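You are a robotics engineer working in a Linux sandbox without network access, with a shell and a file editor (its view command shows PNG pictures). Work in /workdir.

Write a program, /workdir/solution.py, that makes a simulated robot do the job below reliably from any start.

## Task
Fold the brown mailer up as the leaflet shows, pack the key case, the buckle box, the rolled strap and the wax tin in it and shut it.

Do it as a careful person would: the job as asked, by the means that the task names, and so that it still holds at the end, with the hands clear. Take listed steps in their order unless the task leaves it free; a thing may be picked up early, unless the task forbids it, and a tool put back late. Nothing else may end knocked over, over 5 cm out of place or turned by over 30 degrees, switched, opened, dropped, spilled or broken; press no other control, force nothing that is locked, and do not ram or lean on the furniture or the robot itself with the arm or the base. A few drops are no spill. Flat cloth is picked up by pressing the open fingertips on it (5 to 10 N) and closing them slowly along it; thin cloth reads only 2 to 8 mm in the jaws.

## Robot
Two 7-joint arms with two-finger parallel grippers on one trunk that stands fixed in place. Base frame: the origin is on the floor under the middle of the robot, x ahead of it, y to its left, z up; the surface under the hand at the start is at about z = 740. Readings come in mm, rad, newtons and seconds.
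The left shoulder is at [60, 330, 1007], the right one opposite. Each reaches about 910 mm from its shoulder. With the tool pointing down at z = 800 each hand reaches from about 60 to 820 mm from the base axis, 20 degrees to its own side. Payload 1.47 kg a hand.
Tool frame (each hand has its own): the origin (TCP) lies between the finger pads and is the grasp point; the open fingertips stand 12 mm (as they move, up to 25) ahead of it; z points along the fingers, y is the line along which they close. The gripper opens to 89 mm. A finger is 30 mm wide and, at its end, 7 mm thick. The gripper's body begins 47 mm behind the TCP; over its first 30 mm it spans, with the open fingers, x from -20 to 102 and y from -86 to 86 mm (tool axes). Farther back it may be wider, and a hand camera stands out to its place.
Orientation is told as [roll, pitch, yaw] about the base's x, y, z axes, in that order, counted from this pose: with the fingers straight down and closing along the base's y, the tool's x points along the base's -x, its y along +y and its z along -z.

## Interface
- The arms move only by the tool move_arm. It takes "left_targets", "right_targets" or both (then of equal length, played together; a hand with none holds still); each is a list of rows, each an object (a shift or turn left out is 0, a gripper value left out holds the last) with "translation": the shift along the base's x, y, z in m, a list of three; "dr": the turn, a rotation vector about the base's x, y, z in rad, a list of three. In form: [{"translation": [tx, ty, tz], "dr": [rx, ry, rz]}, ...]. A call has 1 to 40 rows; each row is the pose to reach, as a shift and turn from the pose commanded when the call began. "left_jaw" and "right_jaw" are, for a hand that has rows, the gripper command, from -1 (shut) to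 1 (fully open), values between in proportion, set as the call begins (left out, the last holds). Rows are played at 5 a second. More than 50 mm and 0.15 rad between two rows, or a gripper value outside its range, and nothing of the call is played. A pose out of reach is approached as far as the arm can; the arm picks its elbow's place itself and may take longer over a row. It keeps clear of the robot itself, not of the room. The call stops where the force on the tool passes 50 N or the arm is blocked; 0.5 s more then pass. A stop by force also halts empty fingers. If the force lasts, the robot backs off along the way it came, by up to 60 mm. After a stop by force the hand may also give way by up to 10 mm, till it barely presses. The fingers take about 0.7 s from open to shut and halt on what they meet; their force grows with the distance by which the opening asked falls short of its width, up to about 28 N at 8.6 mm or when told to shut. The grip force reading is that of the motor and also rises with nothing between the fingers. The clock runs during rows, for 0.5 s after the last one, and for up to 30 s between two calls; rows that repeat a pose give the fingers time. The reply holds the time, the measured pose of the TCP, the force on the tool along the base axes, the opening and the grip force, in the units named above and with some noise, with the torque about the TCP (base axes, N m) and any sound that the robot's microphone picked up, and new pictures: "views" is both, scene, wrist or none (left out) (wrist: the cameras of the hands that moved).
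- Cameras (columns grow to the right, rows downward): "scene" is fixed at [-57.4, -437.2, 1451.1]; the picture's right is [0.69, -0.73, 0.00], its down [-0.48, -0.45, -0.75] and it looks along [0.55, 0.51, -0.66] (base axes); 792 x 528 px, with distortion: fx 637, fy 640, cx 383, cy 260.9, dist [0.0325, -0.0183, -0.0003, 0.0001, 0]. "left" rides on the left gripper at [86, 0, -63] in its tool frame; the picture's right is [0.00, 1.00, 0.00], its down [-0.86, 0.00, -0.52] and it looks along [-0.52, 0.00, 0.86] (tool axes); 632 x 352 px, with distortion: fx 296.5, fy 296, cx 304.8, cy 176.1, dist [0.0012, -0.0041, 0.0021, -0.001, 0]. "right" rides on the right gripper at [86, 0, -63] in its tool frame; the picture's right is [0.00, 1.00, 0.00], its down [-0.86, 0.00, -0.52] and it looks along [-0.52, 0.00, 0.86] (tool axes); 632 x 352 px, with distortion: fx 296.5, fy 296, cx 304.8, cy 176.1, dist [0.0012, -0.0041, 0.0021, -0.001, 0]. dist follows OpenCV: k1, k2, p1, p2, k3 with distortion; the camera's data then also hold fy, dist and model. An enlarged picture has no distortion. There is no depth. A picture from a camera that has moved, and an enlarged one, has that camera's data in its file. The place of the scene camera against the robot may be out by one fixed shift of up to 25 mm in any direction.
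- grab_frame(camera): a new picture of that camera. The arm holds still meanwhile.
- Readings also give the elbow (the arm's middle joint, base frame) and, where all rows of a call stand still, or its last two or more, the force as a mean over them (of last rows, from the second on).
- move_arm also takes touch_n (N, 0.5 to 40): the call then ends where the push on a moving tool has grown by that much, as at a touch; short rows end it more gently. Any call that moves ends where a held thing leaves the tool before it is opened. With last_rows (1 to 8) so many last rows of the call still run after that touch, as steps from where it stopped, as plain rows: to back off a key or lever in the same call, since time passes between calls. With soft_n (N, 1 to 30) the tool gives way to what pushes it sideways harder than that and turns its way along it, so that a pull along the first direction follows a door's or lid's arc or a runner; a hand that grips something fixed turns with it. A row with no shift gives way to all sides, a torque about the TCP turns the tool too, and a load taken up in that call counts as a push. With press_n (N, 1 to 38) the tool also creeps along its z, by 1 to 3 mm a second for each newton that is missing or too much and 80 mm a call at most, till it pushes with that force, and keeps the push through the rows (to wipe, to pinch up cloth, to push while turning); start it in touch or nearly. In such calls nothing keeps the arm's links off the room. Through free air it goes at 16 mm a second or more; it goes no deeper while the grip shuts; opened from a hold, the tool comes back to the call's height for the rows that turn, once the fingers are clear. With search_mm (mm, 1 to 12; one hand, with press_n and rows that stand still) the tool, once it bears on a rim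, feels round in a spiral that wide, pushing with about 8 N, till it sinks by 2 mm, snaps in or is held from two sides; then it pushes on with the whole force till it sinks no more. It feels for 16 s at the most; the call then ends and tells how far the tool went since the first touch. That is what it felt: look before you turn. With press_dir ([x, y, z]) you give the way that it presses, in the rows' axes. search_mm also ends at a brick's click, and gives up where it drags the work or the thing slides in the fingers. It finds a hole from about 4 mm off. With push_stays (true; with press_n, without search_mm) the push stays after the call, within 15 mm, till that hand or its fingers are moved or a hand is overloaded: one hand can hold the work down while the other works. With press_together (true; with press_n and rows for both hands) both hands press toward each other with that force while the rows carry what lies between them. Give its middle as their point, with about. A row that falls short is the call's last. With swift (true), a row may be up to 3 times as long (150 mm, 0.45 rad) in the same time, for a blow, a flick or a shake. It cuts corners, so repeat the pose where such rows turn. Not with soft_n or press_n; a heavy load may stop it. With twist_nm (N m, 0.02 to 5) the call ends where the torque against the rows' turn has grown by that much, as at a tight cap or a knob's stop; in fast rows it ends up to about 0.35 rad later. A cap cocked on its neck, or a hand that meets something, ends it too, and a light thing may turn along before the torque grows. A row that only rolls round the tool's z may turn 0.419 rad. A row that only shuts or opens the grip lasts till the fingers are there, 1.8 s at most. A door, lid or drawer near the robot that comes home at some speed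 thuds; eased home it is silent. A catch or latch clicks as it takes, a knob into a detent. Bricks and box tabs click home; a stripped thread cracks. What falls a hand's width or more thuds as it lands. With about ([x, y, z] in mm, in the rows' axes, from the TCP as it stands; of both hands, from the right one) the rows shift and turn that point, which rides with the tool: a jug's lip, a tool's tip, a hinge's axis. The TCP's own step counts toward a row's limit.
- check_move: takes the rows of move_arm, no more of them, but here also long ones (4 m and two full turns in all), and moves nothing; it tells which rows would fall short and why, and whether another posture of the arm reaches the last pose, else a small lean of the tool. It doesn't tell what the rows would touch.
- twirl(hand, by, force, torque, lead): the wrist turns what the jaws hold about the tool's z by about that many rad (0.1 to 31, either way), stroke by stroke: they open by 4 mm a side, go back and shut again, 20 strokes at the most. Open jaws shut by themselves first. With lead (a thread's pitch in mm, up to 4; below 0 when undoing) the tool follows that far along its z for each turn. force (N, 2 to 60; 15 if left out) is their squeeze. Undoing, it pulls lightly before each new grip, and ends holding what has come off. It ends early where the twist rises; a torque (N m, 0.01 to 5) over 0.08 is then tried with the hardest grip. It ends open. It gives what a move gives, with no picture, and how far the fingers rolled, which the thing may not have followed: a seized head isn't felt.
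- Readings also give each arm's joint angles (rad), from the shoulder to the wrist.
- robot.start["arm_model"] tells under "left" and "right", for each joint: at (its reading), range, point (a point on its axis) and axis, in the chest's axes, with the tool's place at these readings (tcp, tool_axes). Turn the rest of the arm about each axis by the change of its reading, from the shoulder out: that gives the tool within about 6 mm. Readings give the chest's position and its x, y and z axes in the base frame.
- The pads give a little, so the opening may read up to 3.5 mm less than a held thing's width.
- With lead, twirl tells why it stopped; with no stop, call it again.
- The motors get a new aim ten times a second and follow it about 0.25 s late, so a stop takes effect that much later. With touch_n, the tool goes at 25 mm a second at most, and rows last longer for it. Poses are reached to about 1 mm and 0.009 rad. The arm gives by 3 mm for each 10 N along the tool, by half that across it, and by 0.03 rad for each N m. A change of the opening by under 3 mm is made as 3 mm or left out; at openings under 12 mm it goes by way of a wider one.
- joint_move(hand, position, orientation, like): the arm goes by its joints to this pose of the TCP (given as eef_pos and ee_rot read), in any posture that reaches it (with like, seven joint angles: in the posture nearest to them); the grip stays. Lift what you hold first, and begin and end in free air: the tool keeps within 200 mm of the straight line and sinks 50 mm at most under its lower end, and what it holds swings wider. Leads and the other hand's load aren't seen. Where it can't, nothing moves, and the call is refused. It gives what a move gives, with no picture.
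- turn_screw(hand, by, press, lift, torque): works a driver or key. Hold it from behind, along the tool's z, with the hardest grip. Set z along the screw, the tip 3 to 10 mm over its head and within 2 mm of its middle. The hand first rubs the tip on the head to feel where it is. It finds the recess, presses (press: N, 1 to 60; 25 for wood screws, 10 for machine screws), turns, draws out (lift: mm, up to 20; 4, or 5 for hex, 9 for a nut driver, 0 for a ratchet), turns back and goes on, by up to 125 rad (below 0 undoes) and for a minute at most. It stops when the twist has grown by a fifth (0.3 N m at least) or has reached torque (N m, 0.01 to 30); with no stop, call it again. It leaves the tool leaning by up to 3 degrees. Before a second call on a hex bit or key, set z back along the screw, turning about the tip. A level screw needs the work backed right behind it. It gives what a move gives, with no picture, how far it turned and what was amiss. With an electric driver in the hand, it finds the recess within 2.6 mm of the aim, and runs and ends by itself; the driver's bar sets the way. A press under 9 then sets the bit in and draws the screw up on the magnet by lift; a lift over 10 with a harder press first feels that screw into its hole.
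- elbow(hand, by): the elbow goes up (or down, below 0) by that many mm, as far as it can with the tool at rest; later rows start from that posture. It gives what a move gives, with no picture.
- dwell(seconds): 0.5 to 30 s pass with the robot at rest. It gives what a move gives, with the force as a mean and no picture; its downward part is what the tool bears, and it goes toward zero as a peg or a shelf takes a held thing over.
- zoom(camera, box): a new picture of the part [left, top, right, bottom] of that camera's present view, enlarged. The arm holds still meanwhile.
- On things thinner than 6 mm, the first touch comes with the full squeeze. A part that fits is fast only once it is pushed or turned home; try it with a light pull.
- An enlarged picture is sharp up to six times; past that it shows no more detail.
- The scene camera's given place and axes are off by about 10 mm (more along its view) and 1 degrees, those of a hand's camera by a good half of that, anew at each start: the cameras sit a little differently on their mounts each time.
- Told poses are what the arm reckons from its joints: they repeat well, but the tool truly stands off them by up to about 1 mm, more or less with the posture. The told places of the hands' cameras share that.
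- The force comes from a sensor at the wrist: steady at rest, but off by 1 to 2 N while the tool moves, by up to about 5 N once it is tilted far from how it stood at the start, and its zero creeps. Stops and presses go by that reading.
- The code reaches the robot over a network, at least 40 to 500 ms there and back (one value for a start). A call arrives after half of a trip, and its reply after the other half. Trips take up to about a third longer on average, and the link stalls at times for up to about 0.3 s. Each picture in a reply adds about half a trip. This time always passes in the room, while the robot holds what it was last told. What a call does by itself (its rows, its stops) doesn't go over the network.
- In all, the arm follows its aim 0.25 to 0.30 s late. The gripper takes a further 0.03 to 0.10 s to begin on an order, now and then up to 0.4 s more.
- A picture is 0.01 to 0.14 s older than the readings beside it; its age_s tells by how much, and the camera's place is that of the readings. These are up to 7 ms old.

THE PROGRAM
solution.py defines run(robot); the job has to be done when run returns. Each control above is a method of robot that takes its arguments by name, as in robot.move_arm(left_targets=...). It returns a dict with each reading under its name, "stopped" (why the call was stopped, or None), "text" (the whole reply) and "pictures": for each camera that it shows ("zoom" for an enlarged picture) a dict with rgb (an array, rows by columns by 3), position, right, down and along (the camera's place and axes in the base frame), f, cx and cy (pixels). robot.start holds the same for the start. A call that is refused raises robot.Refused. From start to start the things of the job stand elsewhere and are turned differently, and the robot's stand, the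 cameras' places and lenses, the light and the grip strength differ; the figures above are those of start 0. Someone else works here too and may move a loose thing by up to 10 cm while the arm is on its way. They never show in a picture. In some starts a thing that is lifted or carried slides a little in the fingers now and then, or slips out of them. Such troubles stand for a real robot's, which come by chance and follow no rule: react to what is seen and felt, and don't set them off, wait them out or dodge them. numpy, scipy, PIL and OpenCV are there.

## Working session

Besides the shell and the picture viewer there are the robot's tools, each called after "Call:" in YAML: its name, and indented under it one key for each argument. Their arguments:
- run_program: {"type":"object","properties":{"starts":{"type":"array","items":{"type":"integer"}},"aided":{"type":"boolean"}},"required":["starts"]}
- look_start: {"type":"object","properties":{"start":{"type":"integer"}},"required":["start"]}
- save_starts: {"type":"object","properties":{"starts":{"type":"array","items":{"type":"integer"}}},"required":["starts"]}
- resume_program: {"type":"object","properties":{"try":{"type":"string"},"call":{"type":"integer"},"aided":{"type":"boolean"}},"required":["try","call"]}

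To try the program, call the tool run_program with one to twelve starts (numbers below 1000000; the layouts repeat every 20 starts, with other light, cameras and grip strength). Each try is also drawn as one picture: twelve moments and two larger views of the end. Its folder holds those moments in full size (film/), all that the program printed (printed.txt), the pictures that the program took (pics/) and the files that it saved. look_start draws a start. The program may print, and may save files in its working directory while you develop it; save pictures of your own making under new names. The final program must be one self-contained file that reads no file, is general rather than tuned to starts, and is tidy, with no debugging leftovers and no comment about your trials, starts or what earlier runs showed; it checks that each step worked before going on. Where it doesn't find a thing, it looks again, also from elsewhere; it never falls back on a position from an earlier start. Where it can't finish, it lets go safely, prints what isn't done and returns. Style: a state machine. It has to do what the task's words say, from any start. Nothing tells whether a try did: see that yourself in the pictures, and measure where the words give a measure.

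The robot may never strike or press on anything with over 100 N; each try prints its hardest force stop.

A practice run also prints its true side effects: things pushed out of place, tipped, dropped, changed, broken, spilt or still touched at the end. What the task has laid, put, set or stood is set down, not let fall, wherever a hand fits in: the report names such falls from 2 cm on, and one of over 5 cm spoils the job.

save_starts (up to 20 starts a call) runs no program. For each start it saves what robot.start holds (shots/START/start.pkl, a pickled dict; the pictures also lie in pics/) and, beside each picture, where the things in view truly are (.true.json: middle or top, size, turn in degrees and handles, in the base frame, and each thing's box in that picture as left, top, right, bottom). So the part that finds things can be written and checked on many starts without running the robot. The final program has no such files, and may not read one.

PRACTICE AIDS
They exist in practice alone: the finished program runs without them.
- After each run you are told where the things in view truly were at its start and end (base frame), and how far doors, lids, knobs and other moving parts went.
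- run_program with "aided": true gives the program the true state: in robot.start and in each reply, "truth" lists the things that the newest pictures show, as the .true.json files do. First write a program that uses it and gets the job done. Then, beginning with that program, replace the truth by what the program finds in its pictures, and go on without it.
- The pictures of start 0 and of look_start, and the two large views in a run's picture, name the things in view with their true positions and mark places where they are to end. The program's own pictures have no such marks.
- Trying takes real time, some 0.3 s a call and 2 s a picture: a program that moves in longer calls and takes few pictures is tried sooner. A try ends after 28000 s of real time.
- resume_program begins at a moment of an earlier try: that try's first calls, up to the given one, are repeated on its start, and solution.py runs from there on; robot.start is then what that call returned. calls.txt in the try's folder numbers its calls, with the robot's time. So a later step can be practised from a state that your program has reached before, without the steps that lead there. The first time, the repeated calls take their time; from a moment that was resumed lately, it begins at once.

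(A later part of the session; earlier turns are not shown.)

View /workdir/pics/v.png

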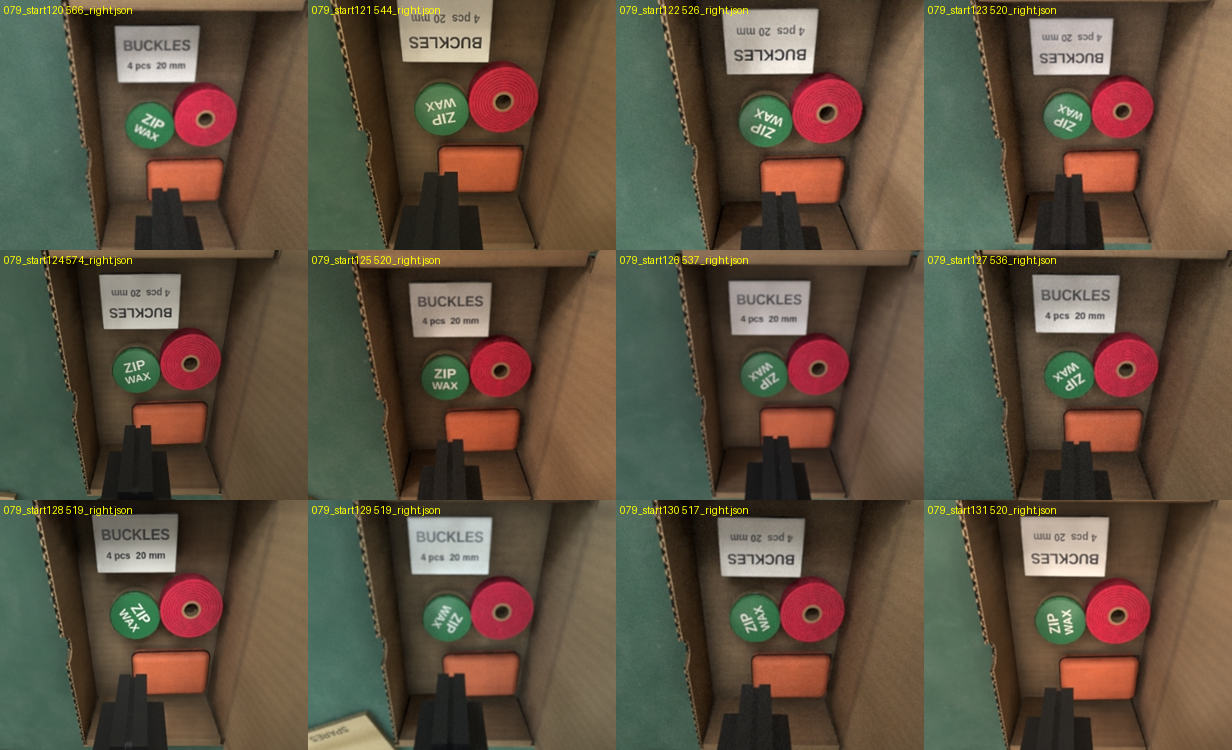

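View /workdir/runs/079_start121/film.png

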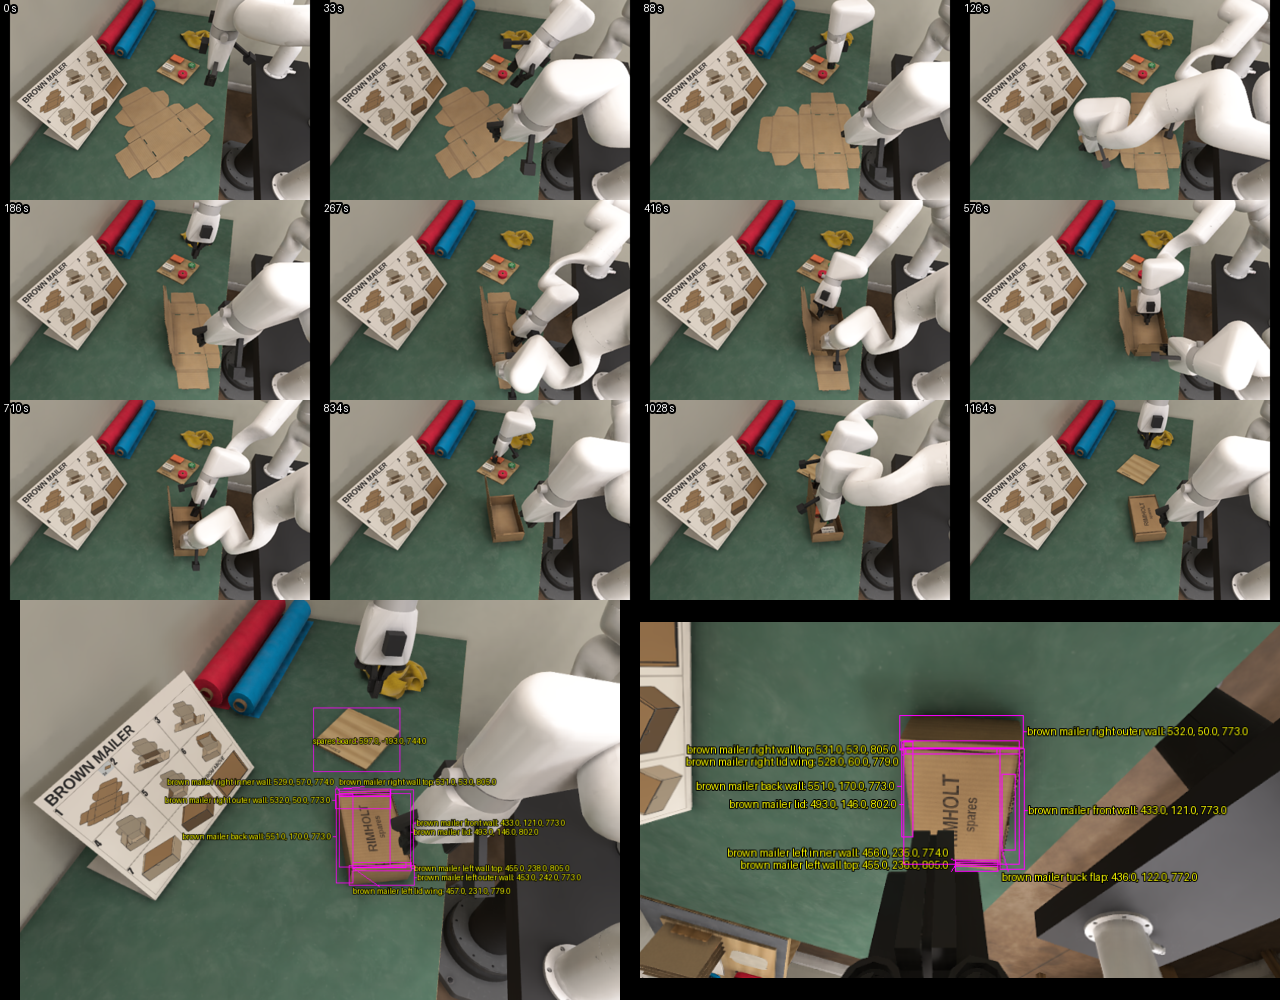

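Call:
run_program:
  starts: [132,133,134,135,136,137,138,139,5049,70018,31414,900007]

```text
start 132: the program ran to its end; ended at 1125 s after 540 calls; force stops 0; side effects: none; picture: runs/080_start132/film.png
truly, at the start (base frame, mm): brown mailer middle [392.0, 213.0, 741.0], turned -108.0 degrees; key case middle [374.0, -121.0, 758.0], turned -13.0 degrees; brown mailer inside top [395.0, 212.0, 743.0], turned -108.0 degrees; buckle box middle [351.0, -210.0, 759.0], turned -13.0 degrees; rolled strap middle [446.0, -231.0, 759.0], turned -13.0 degrees; wax tin middle [472.0, -143.0, 758.0], turned -13.0 degrees; spares board middle [404.0, -181.0, 744.0], turned -13.0 degrees; brown mailer back wall middle [483.0, 184.0, 741.0], turned to -0.0 degrees (shut 90.0, open 0.0); brown mailer front wall middle [301.0, 242.0, 741.0], turned to 0.0 degrees (shut 90.0, open 0.0); brown mailer right outer wall middle [351.0, 85.0, 741.0], turned to 0.0 degrees (shut 90.0, open 0.0); brown mailer right back ear middle [442.0, 62.0, 741.0], turned to 0.0 degrees (shut 90.0, open 0.0); brown mailer left outer wall middle [433.0, 342.0, 741.0], turned to 0.0 degrees (shut 90.0, open 0.0); brown mailer left back ear middle [520.0, 307.0, 741.0], turned to 0.0 degrees (shut 90.0, open 0.0); brown mailer lid middle [572.0, 156.0, 741.0], turned to 0.0 degrees (shut 90.0, open 0.0); brown mailer right wall top middle [340.0, 51.0, 741.0], turned to 0.0 degrees (shut 90.0, open 0.0); brown mailer right front ear middle [263.0, 119.0, 741.0], turned to -0.0 degrees (shut 90.0, open 0.0)
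truly, at the end (base frame, mm): brown mailer right wall top middle [532.0, 53.0, 805.0], turned to 89.8 degrees (shut 90.0, open 0.0); brown mailer left wall top middle [453.0, 238.0, 805.0], turned to 89.5 degrees (shut 90.0, open 0.0); brown mailer right lid wing middle [529.0, 61.0, 779.0], turned to 89.0 degrees (shut 90.0, open 0.0); brown mailer left lid wing middle [456.0, 231.0, 779.0], turned to 89.0 degrees (shut 90.0, open 0.0); brown mailer right outer wall middle [533.0, 50.0, 773.0], turned to 89.6 degrees (shut 90.0, open 0.0); brown mailer left outer wall middle [452.0, 241.0, 773.0], turned to 89.6 degrees (shut 90.0, open 0.0); brown mailer right inner wall middle [530.0, 57.0, 774.0], turned to 89.5 degrees (shut 90.0, open 0.0); brown mailer left inner wall middle [455.0, 234.0, 774.0], turned to 89.9 degrees (shut 90.0, open 0.0); brown mailer lid middle [493.0, 146.0, 802.0], turned to 90.7 degrees (shut 90.0, open 0.0); brown mailer front wall middle [433.0, 120.0, 773.0], turned to 89.1 degrees (shut 90.0, open 0.0); brown mailer tuck flap middle [436.0, 122.0, 772.0], turned to 88.9 degrees (shut 90.0, open 0.0); brown mailer back wall middle [551.0, 170.0, 773.0], turned to 91.2 degrees (shut 90.0, open 0.0); spares board middle [404.0, -181.0, 744.0], turned -13.0 degrees
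truly, parts that move: brown mailer back wall turns from 90 (shut) to 0 (open) degrees: -0 at the start, -0 to 98.3 on the way, 91.2 at the end; brown mailer front wall turns from 90 (shut) to 0 (open) degrees: 0 at the start, 0 to 149.3 on the way, 89.1 at the end; brown mailer right outer wall turns from 90 (shut) to 0 (open) degrees: 0 at the start, 0 to 90.4 on the way, 89.6 at the end; brown mailer right back ear turns from 90 (shut) to 0 (open) degrees: 0 at the start, -0.4 to 137.4 on the way, 89.6 at the end; brown mailer left outer wall turns from 90 (shut) to 0 (open) degrees: 0 at the start, -0.2 to 91.8 on the way, 89.6 at the end; brown mailer left back ear turns from 90 (shut) to 0 (open) degrees: 0 at the start, -0.4 to 139.5 on the way, 89.6 at the end; brown mailer lid turns from 90 (shut) to 0 (open) degrees: 0 at the start, -17.7 to 90.7 on the way, 90.7 at the end; brown mailer right wall top turns from 90 (shut) to 0 (open) degrees: 0 at the start, -0.7 to 98.7 on the way, 89.8 at the end

start 133: the program ran to its end; ended at 1058 s after 550 calls; force stops 0; side effects: none; picture: runs/080_start133/film.png
truly, at the start (base frame, mm): brown mailer middle [380.0, 258.0, 741.0], turned -98.0 degrees; key case middle [446.0, -169.0, 758.0], turned 7.0 degrees; brown mailer inside top [384.0, 257.0, 743.0], turned -98.0 degrees; buckle box middle [456.0, -260.0, 759.0], turned 7.0 degrees; rolled strap middle [552.0, -248.0, 759.0], turned 7.0 degrees; wax tin middle [546.0, -156.0, 758.0], turned 7.0 degrees; brown mailer right back ear middle [455.0, 117.0, 741.0], turned to 0.0 degrees (shut 90.0, open 0.0); brown mailer right outer wall middle [361.0, 124.0, 741.0], turned to 0.0 degrees (shut 90.0, open 0.0); brown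 mailer right wall top middle [356.0, 90.0, 741.0], turned to 0.0 degrees (shut 90.0, open 0.0); brown mailer right lid wing middle [552.0, 116.0, 741.0], turned to 0.0 degrees (shut 90.0, open 0.0); brown mailer back wall middle [475.0, 244.0, 741.0], turned to -0.0 degrees (shut 90.0, open 0.0); brown mailer right inner wall middle [351.0, 56.0, 741.0], turned to 0.0 degrees (shut 90.0, open 0.0); spares board middle [495.0, -215.0, 744.0], turned 7.0 degrees; brown mailer lid middle [568.0, 230.0, 741.0], turned to 0.0 degrees (shut 90.0, open 0.0); brown mailer right front ear middle [268.0, 144.0, 741.0], turned to -0.0 degrees (shut 90.0, open 0.0); brown mailer front wall middle [286.0, 271.0, 741.0], turned to 0.0 degrees (shut 90.0, open 0.0)
truly, at the end (base frame, mm): brown mailer right wall top middle [525.0, 52.0, 804.0], turned to 91.2 degrees (shut 90.0, open 0.0); brown mailer left wall top middle [445.0, 236.0, 804.0], turned to 90.7 degrees (shut 90.0, open 0.0); brown mailer right lid wing middle [522.0, 59.0, 779.0], turned to 89.0 degrees (shut 90.0, open 0.0); brown mailer left lid wing middle [448.0, 229.0, 779.0], turned to 89.0 degrees (shut 90.0, open 0.0); brown mailer right outer wall middle [527.0, 49.0, 773.0], turned to 89.6 degrees (shut 90.0, open 0.0); brown mailer left outer wall middle [444.0, 239.0, 773.0], turned to 89.6 degrees (shut 90.0, open 0.0); brown mailer right inner wall middle [524.0, 56.0, 773.0], turned to 88.2 degrees (shut 90.0, open 0.0); brown mailer left inner wall middle [447.0, 232.0, 773.0], turned to 88.7 degrees (shut 90.0, open 0.0); brown mailer lid middle [485.0, 144.0, 802.0], turned to 90.9 degrees (shut 90.0, open 0.0); brown mailer front wall middle [426.0, 118.0, 773.0], turned to 89.2 degrees (shut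 90.0, open 0.0); brown mailer tuck flap middle [429.0, 119.0, 772.0], turned to 88.7 degrees (shut 90.0, open 0.0); brown mailer back wall middle [543.0, 170.0, 773.0], turned to 91.2 degrees (shut 90.0, open 0.0); spares board middle [495.0, -215.0, 744.0], turned 7.0 degrees; mailer leaflet middle [830.0, 208.0, 873.0], turned -98.0 degrees
truly, parts that move: brown mailer right back ear turns from 90 (shut) to 0 (open) degrees: 0 at the start, -0.7 to 138.2 on the way, 89.6 at the end; brown mailer right outer wall turns from 90 (shut) to 0 (open) degrees: 0 at the start, 0 to 90.4 on the way, 89.6 at the end; brown mailer right wall top turns from 90 (shut) to 0 (open) degrees: 0 at the start, -0.7 to 99.1 on the way, 91.2 at the end; brown mailer right lid wing turns from 90 (shut) to 0 (open) degrees: 0 at the start, -0.1 to 99.8 on the way, 89 at the end; brown mailer back wall turns from 90 (shut) to 0 (open) degrees: -0 at the start, -0 to 99.7 on the way, 91.2 at the end; brown mailer right inner wall turns from 90 (shut) to 0 (open) degrees: 0 at the start, -0.2 to 108.7 on the way, 88.2 at the end; brown mailer lid turns from 90 (shut) to 0 (open) degrees: 0 at the start, -17.5 to 90.9 on the way, 90.9 at the end; brown mailer right front ear turns from 90 (shut) to 0 (open) degrees: -0 at the start, -34 to 140.3 on the way, 89.6 at the end

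start 134: the program ran to its end; ended at 1154 s after 583 calls; force stops 0; side effects: none; picture: runs/080_start134/film.png
truly, at the start (base frame, mm): brown mailer middle [410.0, 285.0, 741.0], turned -60.0 degrees; key case middle [557.0, -175.0, 758.0], turned -166.0 degrees; brown mailer inside top [413.0, 287.0, 743.0], turned -60.0 degrees; buckle box middle [536.0, -86.0, 759.0], turned -166.0 degrees; rolled strap middle [442.0, -110.0, 759.0], turned -166.0 degrees; wax tin middle [459.0, -200.0, 758.0], turned -166.0 degrees; brown mailer right outer wall middle [477.0, 168.0, 741.0], turned to 0.0 degrees (shut 90.0, open 0.0); brown mailer right back ear middle [556.0, 221.0, 741.0], turned to 0.0 degrees (shut 90.0, open 0.0); spares board middle [502.0, -136.0, 744.0], turned -166.0 degrees; brown mailer back wall middle [493.0, 333.0, 741.0], turned to -0.0 degrees (shut 90.0, open 0.0); brown mailer right wall top middle [495.0, 138.0, 741.0], turned to 0.0 degrees (shut 90.0, open 0.0); brown mailer right inner wall middle [512.0, 108.0, 741.0], turned to 0.0 degrees (shut 90.0, open 0.0); brown mailer right front ear middle [393.0, 126.0, 741.0], turned to -0.0 degrees (shut 90.0, open 0.0); brown mailer front wall middle [327.0, 237.0, 741.0], turned to 0.0 degrees (shut 90.0, open 0.0); brown mailer right lid wing middle [633.0, 280.0, 741.0], turned to 0.0 degrees (shut 90.0, open 0.0); brown mailer lid middle [574.0, 380.0, 741.0], turned to 0.0 degrees (shut 90.0, open 0.0)
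truly, at the end (base frame, mm): brown mailer right wall top middle [530.0, 53.0, 805.0], turned to 88.4 degrees (shut 90.0, open 0.0); brown mailer left wall top middle [452.0, 238.0, 805.0], turned to 89.8 degrees (shut 90.0, open 0.0); brown mailer right lid wing middle [527.0, 60.0, 779.0], turned to 89.0 degrees (shut 90.0, open 0.0); brown mailer left lid wing middle [455.0, 230.0, 779.0], turned to 89.0 degrees (shut 90.0, open 0.0); brown mailer right outer wall middle [531.0, 50.0, 773.0], turned to 89.6 degrees (shut 90.0, open 0.0); brown mailer left outer wall middle [451.0, 241.0, 773.0], turned to 89.6 degrees (shut 90.0, open 0.0); brown mailer right inner wall middle [528.0, 56.0, 774.0], turned to 90.9 degrees (shut 90.0, open 0.0); brown mailer left inner wall middle [454.0, 234.0, 774.0], turned to 89.6 degrees (shut 90.0, open 0.0); brown mailer lid middle [491.0, 145.0, 802.0], turned to 90.9 degrees (shut 90.0, open 0.0); spares board middle [502.0, -135.0, 744.0], turned -166.0 degrees; brown mailer front wall middle [432.0, 120.0, 773.0], turned to 89.1 degrees (shut 90.0, open 0.0); brown mailer tuck flap middle [435.0, 122.0, 772.0], turned to 88.7 degrees (shut 90.0, open 0.0); brown mailer back wall middle [550.0, 170.0, 773.0], turned to 91.2 degrees (shut 90.0, open 0.0)
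truly, parts that move: brown mailer right outer wall turns from 90 (shut) to 0 (open) degrees: 0 at the start, -0.1 to 90.4 on the way, 89.6 at the end; brown mailer right back ear turns from 90 (shut) to 0 (open) degrees: 0 at the start, -1.7 to 136.2 on the way, 89.6 at the end; brown mailer back wall turns from 90 (shut) to 0 (open) degrees: -0 at the start, -0 to 101.6 on the way, 91.2 at the end; brown mailer right wall top turns from 90 (shut) to 0 (open) degrees: 0 at the start, -0.7 to 99 on the way, 88.4 at the end; brown mailer right inner wall turns from 90 (shut) to 0 (open) degrees: 0 at the start, 0 to 108.1 on the way, 90.9 at the end; brown mailer right front ear turns from 90 (shut) to 0 (open) degrees: -0 at the start, -34.7 to 139.1 on the way, 89.6 at the end; brown mailer front wall turns from 90 (shut) to 0 (open) degrees: 0 at the start, 0 to 150 on the way, 89.1 at the end; brown mailer right lid wing turns from 90 (shut) to 0 (open) degrees: 0 at the start, -0.4 to 99.5 on the way, 89 at the end
lift the right side: the finger slipped off the edge

start 135: the program ran to its end; ended at 416 s after 265 calls; force stops 0; side effects: none; picture: runs/080_start135/film.png
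truly, at the start (base frame, mm): brown mailer middle [317.0, 176.0, 741.0], turned -93.0 degrees; key case middle [453.0, -264.0, 758.0], turned -162.0 degrees; brown mailer inside top [321.0, 176.0, 743.0], turned -93.0 degrees; buckle box middle [427.0, -176.0, 759.0], turned -162.0 degrees; rolled strap middle [335.0, -205.0, 759.0], turned -162.0 degrees; wax tin middle [357.0, -294.0, 758.0], turned -162.0 degrees; brown mailer right lid wing middle [501.0, 50.0, 741.0], turned to 0.0 degrees (shut 90.0, open 0.0); brown mailer right back ear middle [403.0, 42.0, 741.0], turned to 0.0 degrees (shut 90.0, open 0.0); brown mailer lid middle [506.0, 165.0, 741.0], turned to -0.0 degrees (shut 90.0, open 0.0); brown mailer back wall middle [413.0, 171.0, 741.0], turned to -0.0 degrees (shut 90.0, open 0.0); brown mailer right outer wall middle [309.0, 41.0, 741.0], turned to 0.0 degrees (shut 90.0, open 0.0); brown mailer tuck flap middle [596.0, 160.0, 741.0], turned to -0.0 degrees (shut 90.0, open 0.0); brown mailer right wall top middle [307.0, 7.0, 741.0], turned to 0.0 degrees (shut 90.0, open 0.0); brown mailer right inner wall middle [305.0, -28.0, 741.0], turned to 0.0 degrees (shut 90.0, open 0.0); brown mailer left lid wing middle [514.0, 280.0, 741.0], turned to 0.0 degrees (shut 90.0, open 0.0); brown mailer left back ear middle [419.0, 299.0, 741.0], turned to 0.0 degrees (shut 90.0, open 0.0)
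truly, at the end (base frame, mm): brown mailer middle [383.0, 185.0, 741.0], turned -75.0 degrees; key case middle [453.0, -264.0, 758.0], turned -162.0 degrees; brown mailer inside top [387.0, 186.0, 743.0], turned -75.0 degrees; buckle box middle [427.0, -176.0, 759.0], turned -162.0 degrees; rolled strap middle [335.0, -205.0, 759.0], turned -162.0 degrees; wax tin middle [357.0, -294.0, 758.0], turned -162.0 degrees; brown mailer left lid wing middle [446.0, 321.0, 864.0], turned to 1.3 degrees (shut 90.0, open 0.0); brown mailer lid middle [476.0, 210.0, 863.0], turned to 1.1 degrees (shut 90.0, open 0.0); brown mailer left back ear middle [421.0, 328.0, 770.0], turned to -1.3 degrees (shut 90.0, open 0.0); brown mailer tuck flap middle [497.0, 215.0, 950.0], turned to -0.0 degrees (shut 90.0, open 0.0); brown mailer left outer wall middle [349.0, 316.0, 742.0], turned to 0.1 degrees (shut 90.0, open 0.0); brown mailer left wall top middle [340.0, 349.0, 742.0], turned to -0.0 degrees (shut 90.0, open 0.0); brown mailer front wall middle [291.0, 161.0, 742.0], turned to 0.0 degrees (shut 90.0, open 0.0); brown mailer left front ear middle [259.0, 285.0, 742.0], turned to 0.0 degrees (shut 90.0, open 0.0); brown mailer left inner wall middle [331.0, 382.0, 742.0], turned to -0.0 degrees (shut 90.0, open 0.0); brown mailer back wall middle [453.0, 204.0, 772.0], turned to 74.8 degrees (shut 90.0, open 0.0)
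truly, parts that move: brown mailer right lid wing turns from 90 (shut) to 0 (open) degrees: 0 at the start, 0 to 0 on the way, 0 at the end; brown mailer right back ear turns from 90 (shut) to 0 (open) degrees: 0 at the start, -1.6 to 0 on the way, -1.3 at the end; brown mailer lid turns from 90 (shut) to 0 (open) degrees: -0 at the start, -2.2 to 14.7 on the way, 1.1 at the end; brown mailer back wall turns from 90 (shut) to 0 (open) degrees: -0 at the start, -0 to 101.7 on the way, 74.8 at the end; brown mailer right outer wall turns from 90 (shut) to 0 (open) degrees: 0 at the start, 0 to 0.1 on the way, 0.1 at the end; brown mailer tuck flap turns from 90 (shut) to 0 (open) degrees: -0 at the start, -0 to -0 on the way, -0 at the end; brown mailer right wall top turns from 90 (shut) to 0 (open) degrees: 0 at the start, -0.7 to 0 on the way, -0.6 at the end; brown mailer right inner wall turns from 90 (shut) to 0 (open) degrees: 0 at the start, 0 to 0.7 on the way, 0.5 at the end
raise the back wall: the mailer is not as expected
raise the front wall: the finger slipped off the edge
raise the front wall: the finger slipped off the edge
raise the front wall: the finger slipped off the edge
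raise the front wall: the finger slipped off the edge
raise the front wall: the finger slipped off the edge
Not done: place it for the sides, fold the left ears in, fold the right ears in, lift the left side, lift the right side, roll the left side in, tip the lid back, roll the right side in, place it for packing, pack the key case, pack the buckle box, pack the rolled strap, pack the wax tin, check the goods, fold the wings in, fold the tuck, shut the lid, check the box

start 136: the program ran to its end; ended at 1164 s after 570 calls; force stops 2, the hardest at 50 N; side effects: none; picture: runs/080_start136/film.png
truly, at the start (base frame, mm): brown mailer middle [445.0, 118.0, 741.0], turned -111.0 degrees; key case middle [446.0, -235.0, 758.0], turned -85.0 degrees; brown mailer inside top [449.0, 116.0, 743.0], turned -111.0 degrees; buckle box middle [354.0, -242.0, 759.0], turned -85.0 degrees; rolled strap middle [364.0, -339.0, 759.0], turned -85.0 degrees; wax tin middle [456.0, -336.0, 758.0], turned -85.0 degrees; brown mailer right back ear middle [488.0, -36.0, 741.0], turned to 0.0 degrees (shut 90.0, open 0.0); brown mailer right outer wall middle [397.0, -9.0, 741.0], turned to 0.0 degrees (shut 90.0, open 0.0); brown mailer back wall middle [534.0, 84.0, 741.0], turned to -0.0 degrees (shut 90.0, open 0.0); spares board middle [398.0, -283.0, 744.0], turned -85.0 degrees; brown mailer right wall top middle [385.0, -41.0, 741.0], turned to 0.0 degrees (shut 90.0, open 0.0); brown mailer right inner wall middle [373.0, -73.0, 741.0], turned to 0.0 degrees (shut 90.0, open 0.0); brown mailer right lid wing middle [583.0, -58.0, 741.0], turned to 0.0 degrees (shut 90.0, open 0.0); brown mailer right front ear middle [311.0, 31.0,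 741.0], turned to -0.0 degrees (shut 90.0, open 0.0); brown mailer lid middle [622.0, 51.0, 741.0], turned to 0.0 degrees (shut 90.0, open 0.0); brown mailer front wall middle [356.0, 151.0, 741.0], turned to 0.0 degrees (shut 90.0, open 0.0)
truly, at the end (base frame, mm): brown mailer right wall top middle [532.0, 56.0, 805.0], turned to 90.2 degrees (shut 90.0, open 0.0); brown mailer left wall top middle [455.0, 241.0, 805.0], turned to 89.3 degrees (shut 90.0, open 0.0); brown mailer right lid wing middle [529.0, 63.0, 779.0], turned to 89.0 degrees (shut 90.0, open 0.0); brown mailer left lid wing middle [458.0, 234.0, 779.0], turned to 89.0 degrees (shut 90.0, open 0.0); brown mailer right outer wall middle [533.0, 52.0, 773.0], turned to 89.6 degrees (shut 90.0, open 0.0); brown mailer left outer wall middle [454.0, 244.0, 773.0], turned to 89.6 degrees (shut 90.0, open 0.0); brown mailer right inner wall middle [530.0, 59.0, 773.0], turned to 89.2 degrees (shut 90.0, open 0.0); brown mailer left inner wall middle [457.0, 237.0, 774.0], turned to 90.0 degrees (shut 90.0, open 0.0); brown mailer lid middle [494.0, 148.0, 802.0], turned to 90.9 degrees (shut 90.0, open 0.0); brown mailer front wall middle [434.0, 124.0, 773.0], turned to 89.2 degrees (shut 90.0, open 0.0); brown mailer tuck flap middle [437.0, 125.0, 772.0], turned to 88.7 degrees (shut 90.0, open 0.0); brown mailer back wall middle [552.0, 172.0, 773.0], turned to 91.2 degrees (shut 90.0, open 0.0); spares board middle [403.0, -282.0, 744.0], turned -85.0 degrees
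truly, parts that move: brown mailer right back ear turns from 90 (shut) to 0 (open) degrees: 0 at the start, -1.4 to 139.1 on the way, 89.6 at the end; brown mailer right outer wall turns from 90 (shut) to 0 (open) degrees: 0 at the start, 0 to 90.4 on the way, 89.6 at the end; brown mailer back wall turns from 90 (shut) to 0 (open) degrees: -0 at the start, -0 to 101.5 on the way, 91.2 at the end; brown mailer right wall top turns from 90 (shut) to 0 (open) degrees: 0 at the start, -0.7 to 99 on the way, 90.2 at the end; brown mailer right inner wall turns from 90 (shut) to 0 (open) degrees: 0 at the start, -0.2 to 108.3 on the way, 89.2 at the end; brown mailer right lid wing turns from 90 (shut) to 0 (open) degrees: 0 at the start, -0.1 to 100.2 on the way, 89 at the end; brown mailer right front ear turns from 90 (shut) to 0 (open) degrees: -0 at the start, -32.3 to 139.2 on the way, 89.6 at the end; brown mailer lid turns from 90 (shut) to 0 (open) degrees: 0 at the start, -18.7 to 90.9 on the way, 90.9 at the end

start 137: the program ran to its end; ended at 1093 s after 542 calls; force stops 1, the hardest at 50 N; side effects: none; picture: runs/080_start137/film.png
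truly, at the start (base frame, mm): brown mailer middle [435.0, 246.0, 741.0], turned -127.0 degrees; key case middle [377.0, -91.0, 758.0], turned -10.0 degrees; brown mailer inside top [438.0, 243.0, 743.0], turned -127.0 degrees; buckle box middle [358.0, -181.0, 759.0], turned -10.0 degrees; rolled strap middle [454.0, -199.0, 759.0], turned -10.0 degrees; wax tin middle [476.0, -109.0, 758.0], turned -10.0 degrees; brown mailer left outer wall middle [515.0, 354.0, 741.0], turned to 0.0 degrees (shut 90.0, open 0.0); brown mailer left back ear middle [587.0, 293.0, 741.0], turned to 0.0 degrees (shut 90.0, open 0.0); brown mailer left wall top middle [536.0, 382.0, 741.0], turned to 0.0 degrees (shut 90.0, open 0.0); brown mailer left inner wall middle [556.0, 410.0, 741.0], turned to 0.0 degrees (shut 90.0, open 0.0); brown mailer left front ear middle [436.0, 405.0, 741.0], turned to -0.0 degrees (shut 90.0, open 0.0); brown mailer back wall middle [511.0, 189.0, 741.0], turned to -0.0 degrees (shut 90.0, open 0.0); brown mailer left lid wing middle [657.0, 225.0, 741.0], turned to 0.0 degrees (shut 90.0, open 0.0); spares board middle [410.0, -150.0, 744.0], turned -10.0 degrees; brown mailer front wall middle [358.0, 303.0, 741.0], turned to 0.0 degrees (shut 90.0, open 0.0); brown mailer lid middle [587.0, 133.0, 741.0], turned to 0.0 degrees (shut 90.0, open 0.0)
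truly, at the end (base frame, mm): brown mailer middle [491.0, 144.0, 741.0], turned -67.0 degrees; brown mailer right wall top middle [530.0, 51.0, 805.0], turned to 88.0 degrees (shut 90.0, open 0.0); brown mailer left wall top middle [453.0, 236.0, 805.0], turned to 89.3 degrees (shut 90.0, open 0.0); brown mailer right lid wing middle [527.0, 58.0, 779.0], turned to 89.0 degrees (shut 90.0, open 0.0); brown mailer left lid wing middle [455.0, 229.0, 779.0], turned to 89.0 degrees (shut 90.0, open 0.0); brown mailer right outer wall middle [532.0, 48.0, 773.0], turned to 89.6 degrees (shut 90.0, open 0.0); brown mailer left outer wall middle [451.0, 239.0, 773.0], turned to 89.6 degrees (shut 90.0, open 0.0); brown mailer right inner wall middle [529.0, 55.0, 774.0], turned to 91.3 degrees (shut 90.0, open 0.0); brown mailer left inner wall middle [454.0, 232.0, 774.0], turned to 90.0 degrees (shut 90.0, open 0.0); brown mailer lid middle [492.0, 144.0, 802.0], turned to 90.8 degrees (shut 90.0, open 0.0); brown mailer front wall middle [432.0, 119.0, 773.0], turned to 89.2 degrees (shut 90.0, open 0.0); brown mailer tuck flap middle [435.0, 120.0, 772.0], turned to 88.8 degrees (shut 90.0, open 0.0); brown mailer back wall middle [550.0, 168.0, 773.0], turned to 91.2 degrees (shut 90.0, open 0.0); spares board middle [410.0, -150.0, 744.0], turned -10.0 degrees; mailer leaflet middle [840.0, 153.0, 873.0], turned -109.0 degrees
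truly, parts that move: brown mailer left outer wall turns from 90 (shut) to 0 (open) degrees: 0 at the start, -0.2 to 91.6 on the way, 89.6 at the end; brown mailer left back ear turns from 90 (shut) to 0 (open) degrees: 0 at the start, -0.9 to 137.3 on the way, 89.6 at the end; brown mailer left wall top turns from 90 (shut) to 0 (open) degrees: 0 at the start, 0 to 98.4 on the way, 89.3 at the end; brown mailer left inner wall turns from 90 (shut) to 0 (open) degrees: 0 at the start, -0.2 to 109.8 on the way, 90 at the end; brown mailer left front ear turns from 90 (shut) to 0 (open) degrees: -0 at the start, -31.7 to 140.6 on the way, 89.6 at the end; brown mailer back wall turns from 90 (shut) to 0 (open) degrees: -0 at the start, -0 to 100.2 on the way, 91.2 at the end; brown mailer left lid wing turns from 90 (shut) to 0 (open) degrees: 0 at the start, 0 to 100.4 on the way, 89 at the end; brown mailer front wall turns from 90 (shut) to 0 (open) degrees: 0 at the start, 0 to 149.3 on the way, 89.2 at the end

start 138: the program ran to its end; ended at 1210 s after 553 calls; force stops 0; side effects: none; picture: runs/080_start138/film.png
truly, at the start (base frame, mm): brown mailer middle [332.0, 289.0, 741.0], turned -91.0 degrees; key case middle [445.0, -98.0, 758.0], turned -109.0 degrees; brown mailer inside top [336.0, 289.0, 743.0], turned -91.0 degrees; buckle box middle [358.0, -67.0, 759.0], turned -109.0 degrees; rolled strap middle [328.0, -159.0, 759.0], turned -109.0 degrees; wax tin middle [413.0, -194.0, 758.0], turned -109.0 degrees; spares board middle [382.0, -122.0, 744.0], turned -109.0 degrees; brown mailer back wall middle [428.0, 287.0, 741.0], turned to -0.0 degrees (shut 90.0, open 0.0); brown mailer lid middle [522.0, 285.0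, 741.0], turned to 0.0 degrees (shut 90.0, open 0.0); brown mailer left lid wing middle [526.0, 401.0, 741.0], turned to 0.0 degrees (shut 90.0, open 0.0); brown mailer left back ear middle [429.0, 416.0, 741.0], turned to 0.0 degrees (shut 90.0, open 0.0); brown mailer tuck flap middle [612.0, 283.0, 741.0], turned to -0.0 degrees (shut 90.0, open 0.0); brown mailer right lid wing middle [521.0, 170.0, 741.0], turned to 0.0 degrees (shut 90.0, open 0.0); brown mailer right back ear middle [424.0, 159.0, 741.0], turned to 0.0 degrees (shut 90.0, open 0.0); brown mailer left outer wall middle [335.0, 424.0, 741.0], turned to 0.0 degrees (shut 90.0, open 0.0); brown mailer left wall top middle [336.0, 459.0, 741.0], turned to 0.0 degrees (shut 90.0, open 0.0)
truly, at the end (base frame, mm): brown mailer right wall top middle [532.0, 53.0, 805.0], turned to 89.0 degrees (shut 90.0, open 0.0); brown mailer left wall top middle [458.0, 239.0, 805.0], turned to 88.5 degrees (shut 90.0, open 0.0); brown mailer right lid wing middle [529.0, 60.0, 779.0], turned to 89.0 degrees (shut 90.0, open 0.0); brown mailer left lid wing middle [460.0, 232.0, 779.0], turned to 89.0 degrees (shut 90.0, open 0.0); brown mailer right outer wall middle [533.0, 50.0, 773.0], turned to 89.6 degrees (shut 90.0, open 0.0); brown mailer left outer wall middle [456.0, 242.0, 773.0], turned to 89.6 degrees (shut 90.0, open 0.0); brown mailer right inner wall middle [530.0, 57.0, 774.0], turned to 90.4 degrees (shut 90.0, open 0.0); brown mailer left inner wall middle [459.0, 236.0, 774.0], turned to 90.8 degrees (shut 90.0, open 0.0); brown mailer lid middle [495.0, 146.0, 802.0], turned to 90.9 degrees (shut 90.0, open 0.0); brown mailer front wall middle [435.0, 122.0, 773.0], turned to 89.2 degrees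 (shut 90.0, open 0.0); brown mailer tuck flap middle [438.0, 123.0, 772.0], turned to 88.7 degrees (shut 90.0, open 0.0); brown mailer back wall middle [554.0, 170.0, 773.0], turned to 91.2 degrees (shut 90.0, open 0.0); spares board middle [382.0, -122.0, 744.0], turned -109.0 degrees; mailer leaflet middle [893.0, 132.0, 873.0], turned -90.0 degrees
truly, parts that move: brown mailer back wall turns from 90 (shut) to 0 (open) degrees: -0 at the start, -0 to 101.4 on the way, 91.2 at the end; brown mailer lid turns from 90 (shut) to 0 (open) degrees: 0 at the start, -18.4 to 90.9 on the way, 90.9 at the end; brown mailer left lid wing turns from 90 (shut) to 0 (open) degrees: 0 at the start, -0.3 to 100.3 on the way, 89 at the end; brown mailer left back ear turns from 90 (shut) to 0 (open) degrees: 0 at the start, -1.4 to 139.1 on the way, 89.6 at the end; brown mailer tuck flap turns from 90 (shut) to 0 (open) degrees: -0 at the start, -1.4 to 111.6 on the way, 88.7 at the end; brown mailer right lid wing turns from 90 (shut) to 0 (open) degrees: 0 at the start, -0.1 to 99.8 on the way, 89 at the end; brown mailer right back ear turns from 90 (shut) to 0 (open) degrees: 0 at the start, -1.4 to 137.1 on the way, 89.6 at the end; brown mailer left outer wall turns from 90 (shut) to 0 (open) degrees: 0 at the start, -0.2 to 92.1 on the way, 89.6 at the end

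start 139: the program ran to its end; ended at 1435 s after 655 calls; force stops 0; side effects: none; picture: runs/080_start139/film.png
truly, at the start (base frame, mm): brown mailer middle [550.0, 254.0, 741.0], turned -84.0 degrees; key case middle [623.0, -220.0, 758.0], turned -127.0 degrees; brown mailer inside top [554.0, 254.0, 743.0], turned -84.0 degrees; buckle box middle [550.0, -163.0, 759.0], turned -127.0 degrees; rolled strap middle [492.0, -241.0, 759.0], turned -127.0 degrees; wax tin middle [562.0, -301.0, 758.0], turned -127.0 degrees; spares board middle [555.0, -223.0, 744.0], turned -127.0 degrees; brown mailer right front ear middle [470.0, 116.0, 741.0], turned to -0.0 degrees (shut 90.0, open 0.0); brown mailer front wall middle [455.0, 244.0, 741.0], turned to 0.0 degrees (shut 90.0, open 0.0); brown mailer right outer wall middle [564.0, 120.0, 741.0], turned to 0.0 degrees (shut 90.0, open 0.0); brown mailer right wall top middle [568.0, 85.0, 741.0], turned to 0.0 degrees (shut 90.0, open 0.0); brown mailer right inner wall middle [571.0, 51.0, 741.0], turned to 0.0 degrees (shut 90.0, open 0.0); lining middle [529.0, -506.0, 755.0], its own corners [[491.0, -536.0, 741.0], [441.0, -469.0, 741.0], [492.0, -467.0, 768.0], [611.0, -581.0, 741.0]], 31% lying open; brown mailer right back ear middle [657.0, 136.0, 741.0], turned to 0.0 degrees (shut 90.0, open 0.0); brown mailer left front ear middle [442.0, 372.0, 741.0], turned to -0.0 degrees (shut 90.0, open 0.0); brown mailer back wall middle [645.0, 264.0, 741.0], turned to -0.0 degrees (shut 90.0, open 0.0)
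truly, at the end (base frame, mm): brown mailer right wall top middle [527.0, 52.0, 805.0], turned to 87.9 degrees (shut 90.0, open 0.0); brown mailer left wall top middle [451.0, 238.0, 805.0], turned to 89.5 degrees (shut 90.0, open 0.0); brown mailer right lid wing middle [524.0, 60.0, 779.0], turned to 89.0 degrees (shut 90.0, open 0.0); brown mailer left lid wing middle [454.0, 230.0, 779.0], turned to 89.0 degrees (shut 90.0, open 0.0); brown mailer right outer wall middle [528.0, 49.0, 773.0], turned to 89.6 degrees (shut 90.0, open 0.0); brown mailer left outer wall middle [450.0, 241.0, 773.0], turned to 89.6 degrees (shut 90.0, open 0.0); brown mailer right inner wall middle [526.0, 56.0, 774.0], turned to 91.4 degrees (shut 90.0, open 0.0); brown mailer left inner wall middle [452.0, 234.0, 774.0], turned to 89.9 degrees (shut 90.0, open 0.0); brown mailer lid middle [489.0, 145.0, 802.0], turned to 90.7 degrees (shut 90.0, open 0.0); brown mailer front wall middle [429.0, 121.0, 773.0], turned to 89.1 degrees (shut 90.0, open 0.0); brown mailer tuck flap middle [432.0, 122.0, 772.0], turned to 88.9 degrees (shut 90.0, open 0.0); brown mailer back wall middle [548.0, 169.0, 773.0], turned to 91.2 degrees (shut 90.0, open 0.0); spares board middle [555.0, -223.0, 744.0], turned -127.0 degrees
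truly, parts that move: brown mailer right front ear turns from 90 (shut) to 0 (open) degrees: -0 at the start, -32.3 to 139.9 on the way, 89.6 at the end; brown mailer front wall turns from 90 (shut) to 0 (open) degrees: 0 at the start, 0 to 149.4 on the way, 89.1 at the end; brown mailer right outer wall turns from 90 (shut) to 0 (open) degrees: 0 at the start, 0 to 90.4 on the way, 89.6 at the end; brown mailer right wall top turns from 90 (shut) to 0 (open) degrees: 0 at the start, -0.7 to 99.7 on the way, 87.9 at the end; brown mailer right inner wall turns from 90 (shut) to 0 (open) degrees: 0 at the start, -0.1 to 108 on the way, 91.4 at the end; brown mailer right back ear turns from 90 (shut) to 0 (open) degrees: 0 at the start, -1.8 to 137.4 on the way, 89.6 at the end; brown mailer left front ear turns from 90 (shut) to 0 (open) degrees: -0 at the start, -32.3 to 140.9 on the way, 89.6 at the end; brown mailer back wall turns from 90 (shut) to 0 (open) degrees: -0 at the start, -0 to 101.6 on the way, 91.2 at the end
lift the left side: the finger slipped off the edge
lift the right side: the finger slipped off the edge
pack the key case: the key case slipped out

start 5049: the program ran to its end; ended at 1055 s after 543 calls; force stops 0; side effects: none; picture: runs/080_start5049/film.png
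truly, at the start (base frame, mm): brown mailer middle [350.0, 283.0, 741.0], turned -58.0 degrees; key case middle [510.0, -146.0, 758.0], turned -135.0 degrees; brown mailer inside top [353.0, 285.0, 743.0], turned -58.0 degrees; buckle box middle [447.0, -79.0, 759.0], turned -135.0 degrees; rolled strap middle [378.0, -147.0, 759.0], turned -135.0 degrees; wax tin middle [439.0, -217.0, 758.0], turned -135.0 degrees; spares board middle [443.0, -139.0, 744.0], turned -135.0 degrees; brown mailer right outer wall middle [422.0, 169.0, 741.0], turned to 0.0 degrees (shut 90.0, open 0.0); brown mailer back wall middle [431.0, 334.0, 741.0], turned to -0.0 degrees (shut 90.0, open 0.0); brown mailer right back ear middle [498.0, 225.0, 741.0], turned to 0.0 degrees (shut 90.0, open 0.0); brown mailer right wall top middle [441.0, 140.0, 741.0], turned to 0.0 degrees (shut 90.0, open 0.0); brown mailer front wall middle [269.0, 232.0, 741.0], turned to 0.0 degrees (shut 90.0, open 0.0); brown mailer right front ear middle [339.0, 124.0, 741.0], turned to -0.0 degrees (shut 90.0, open 0.0); brown mailer right inner wall middle [459.0, 111.0, 741.0], turned to 0.0 degrees (shut 90.0, open 0.0); brown mailer lid middle [510.0, 385.0, 741.0], turned to -0.0 degrees (shut 90.0, open 0.0); brown mailer left outer wall middle [277.0, 397.0, 741.0], turned to 0.0 degrees (shut 90.0, open 0.0)
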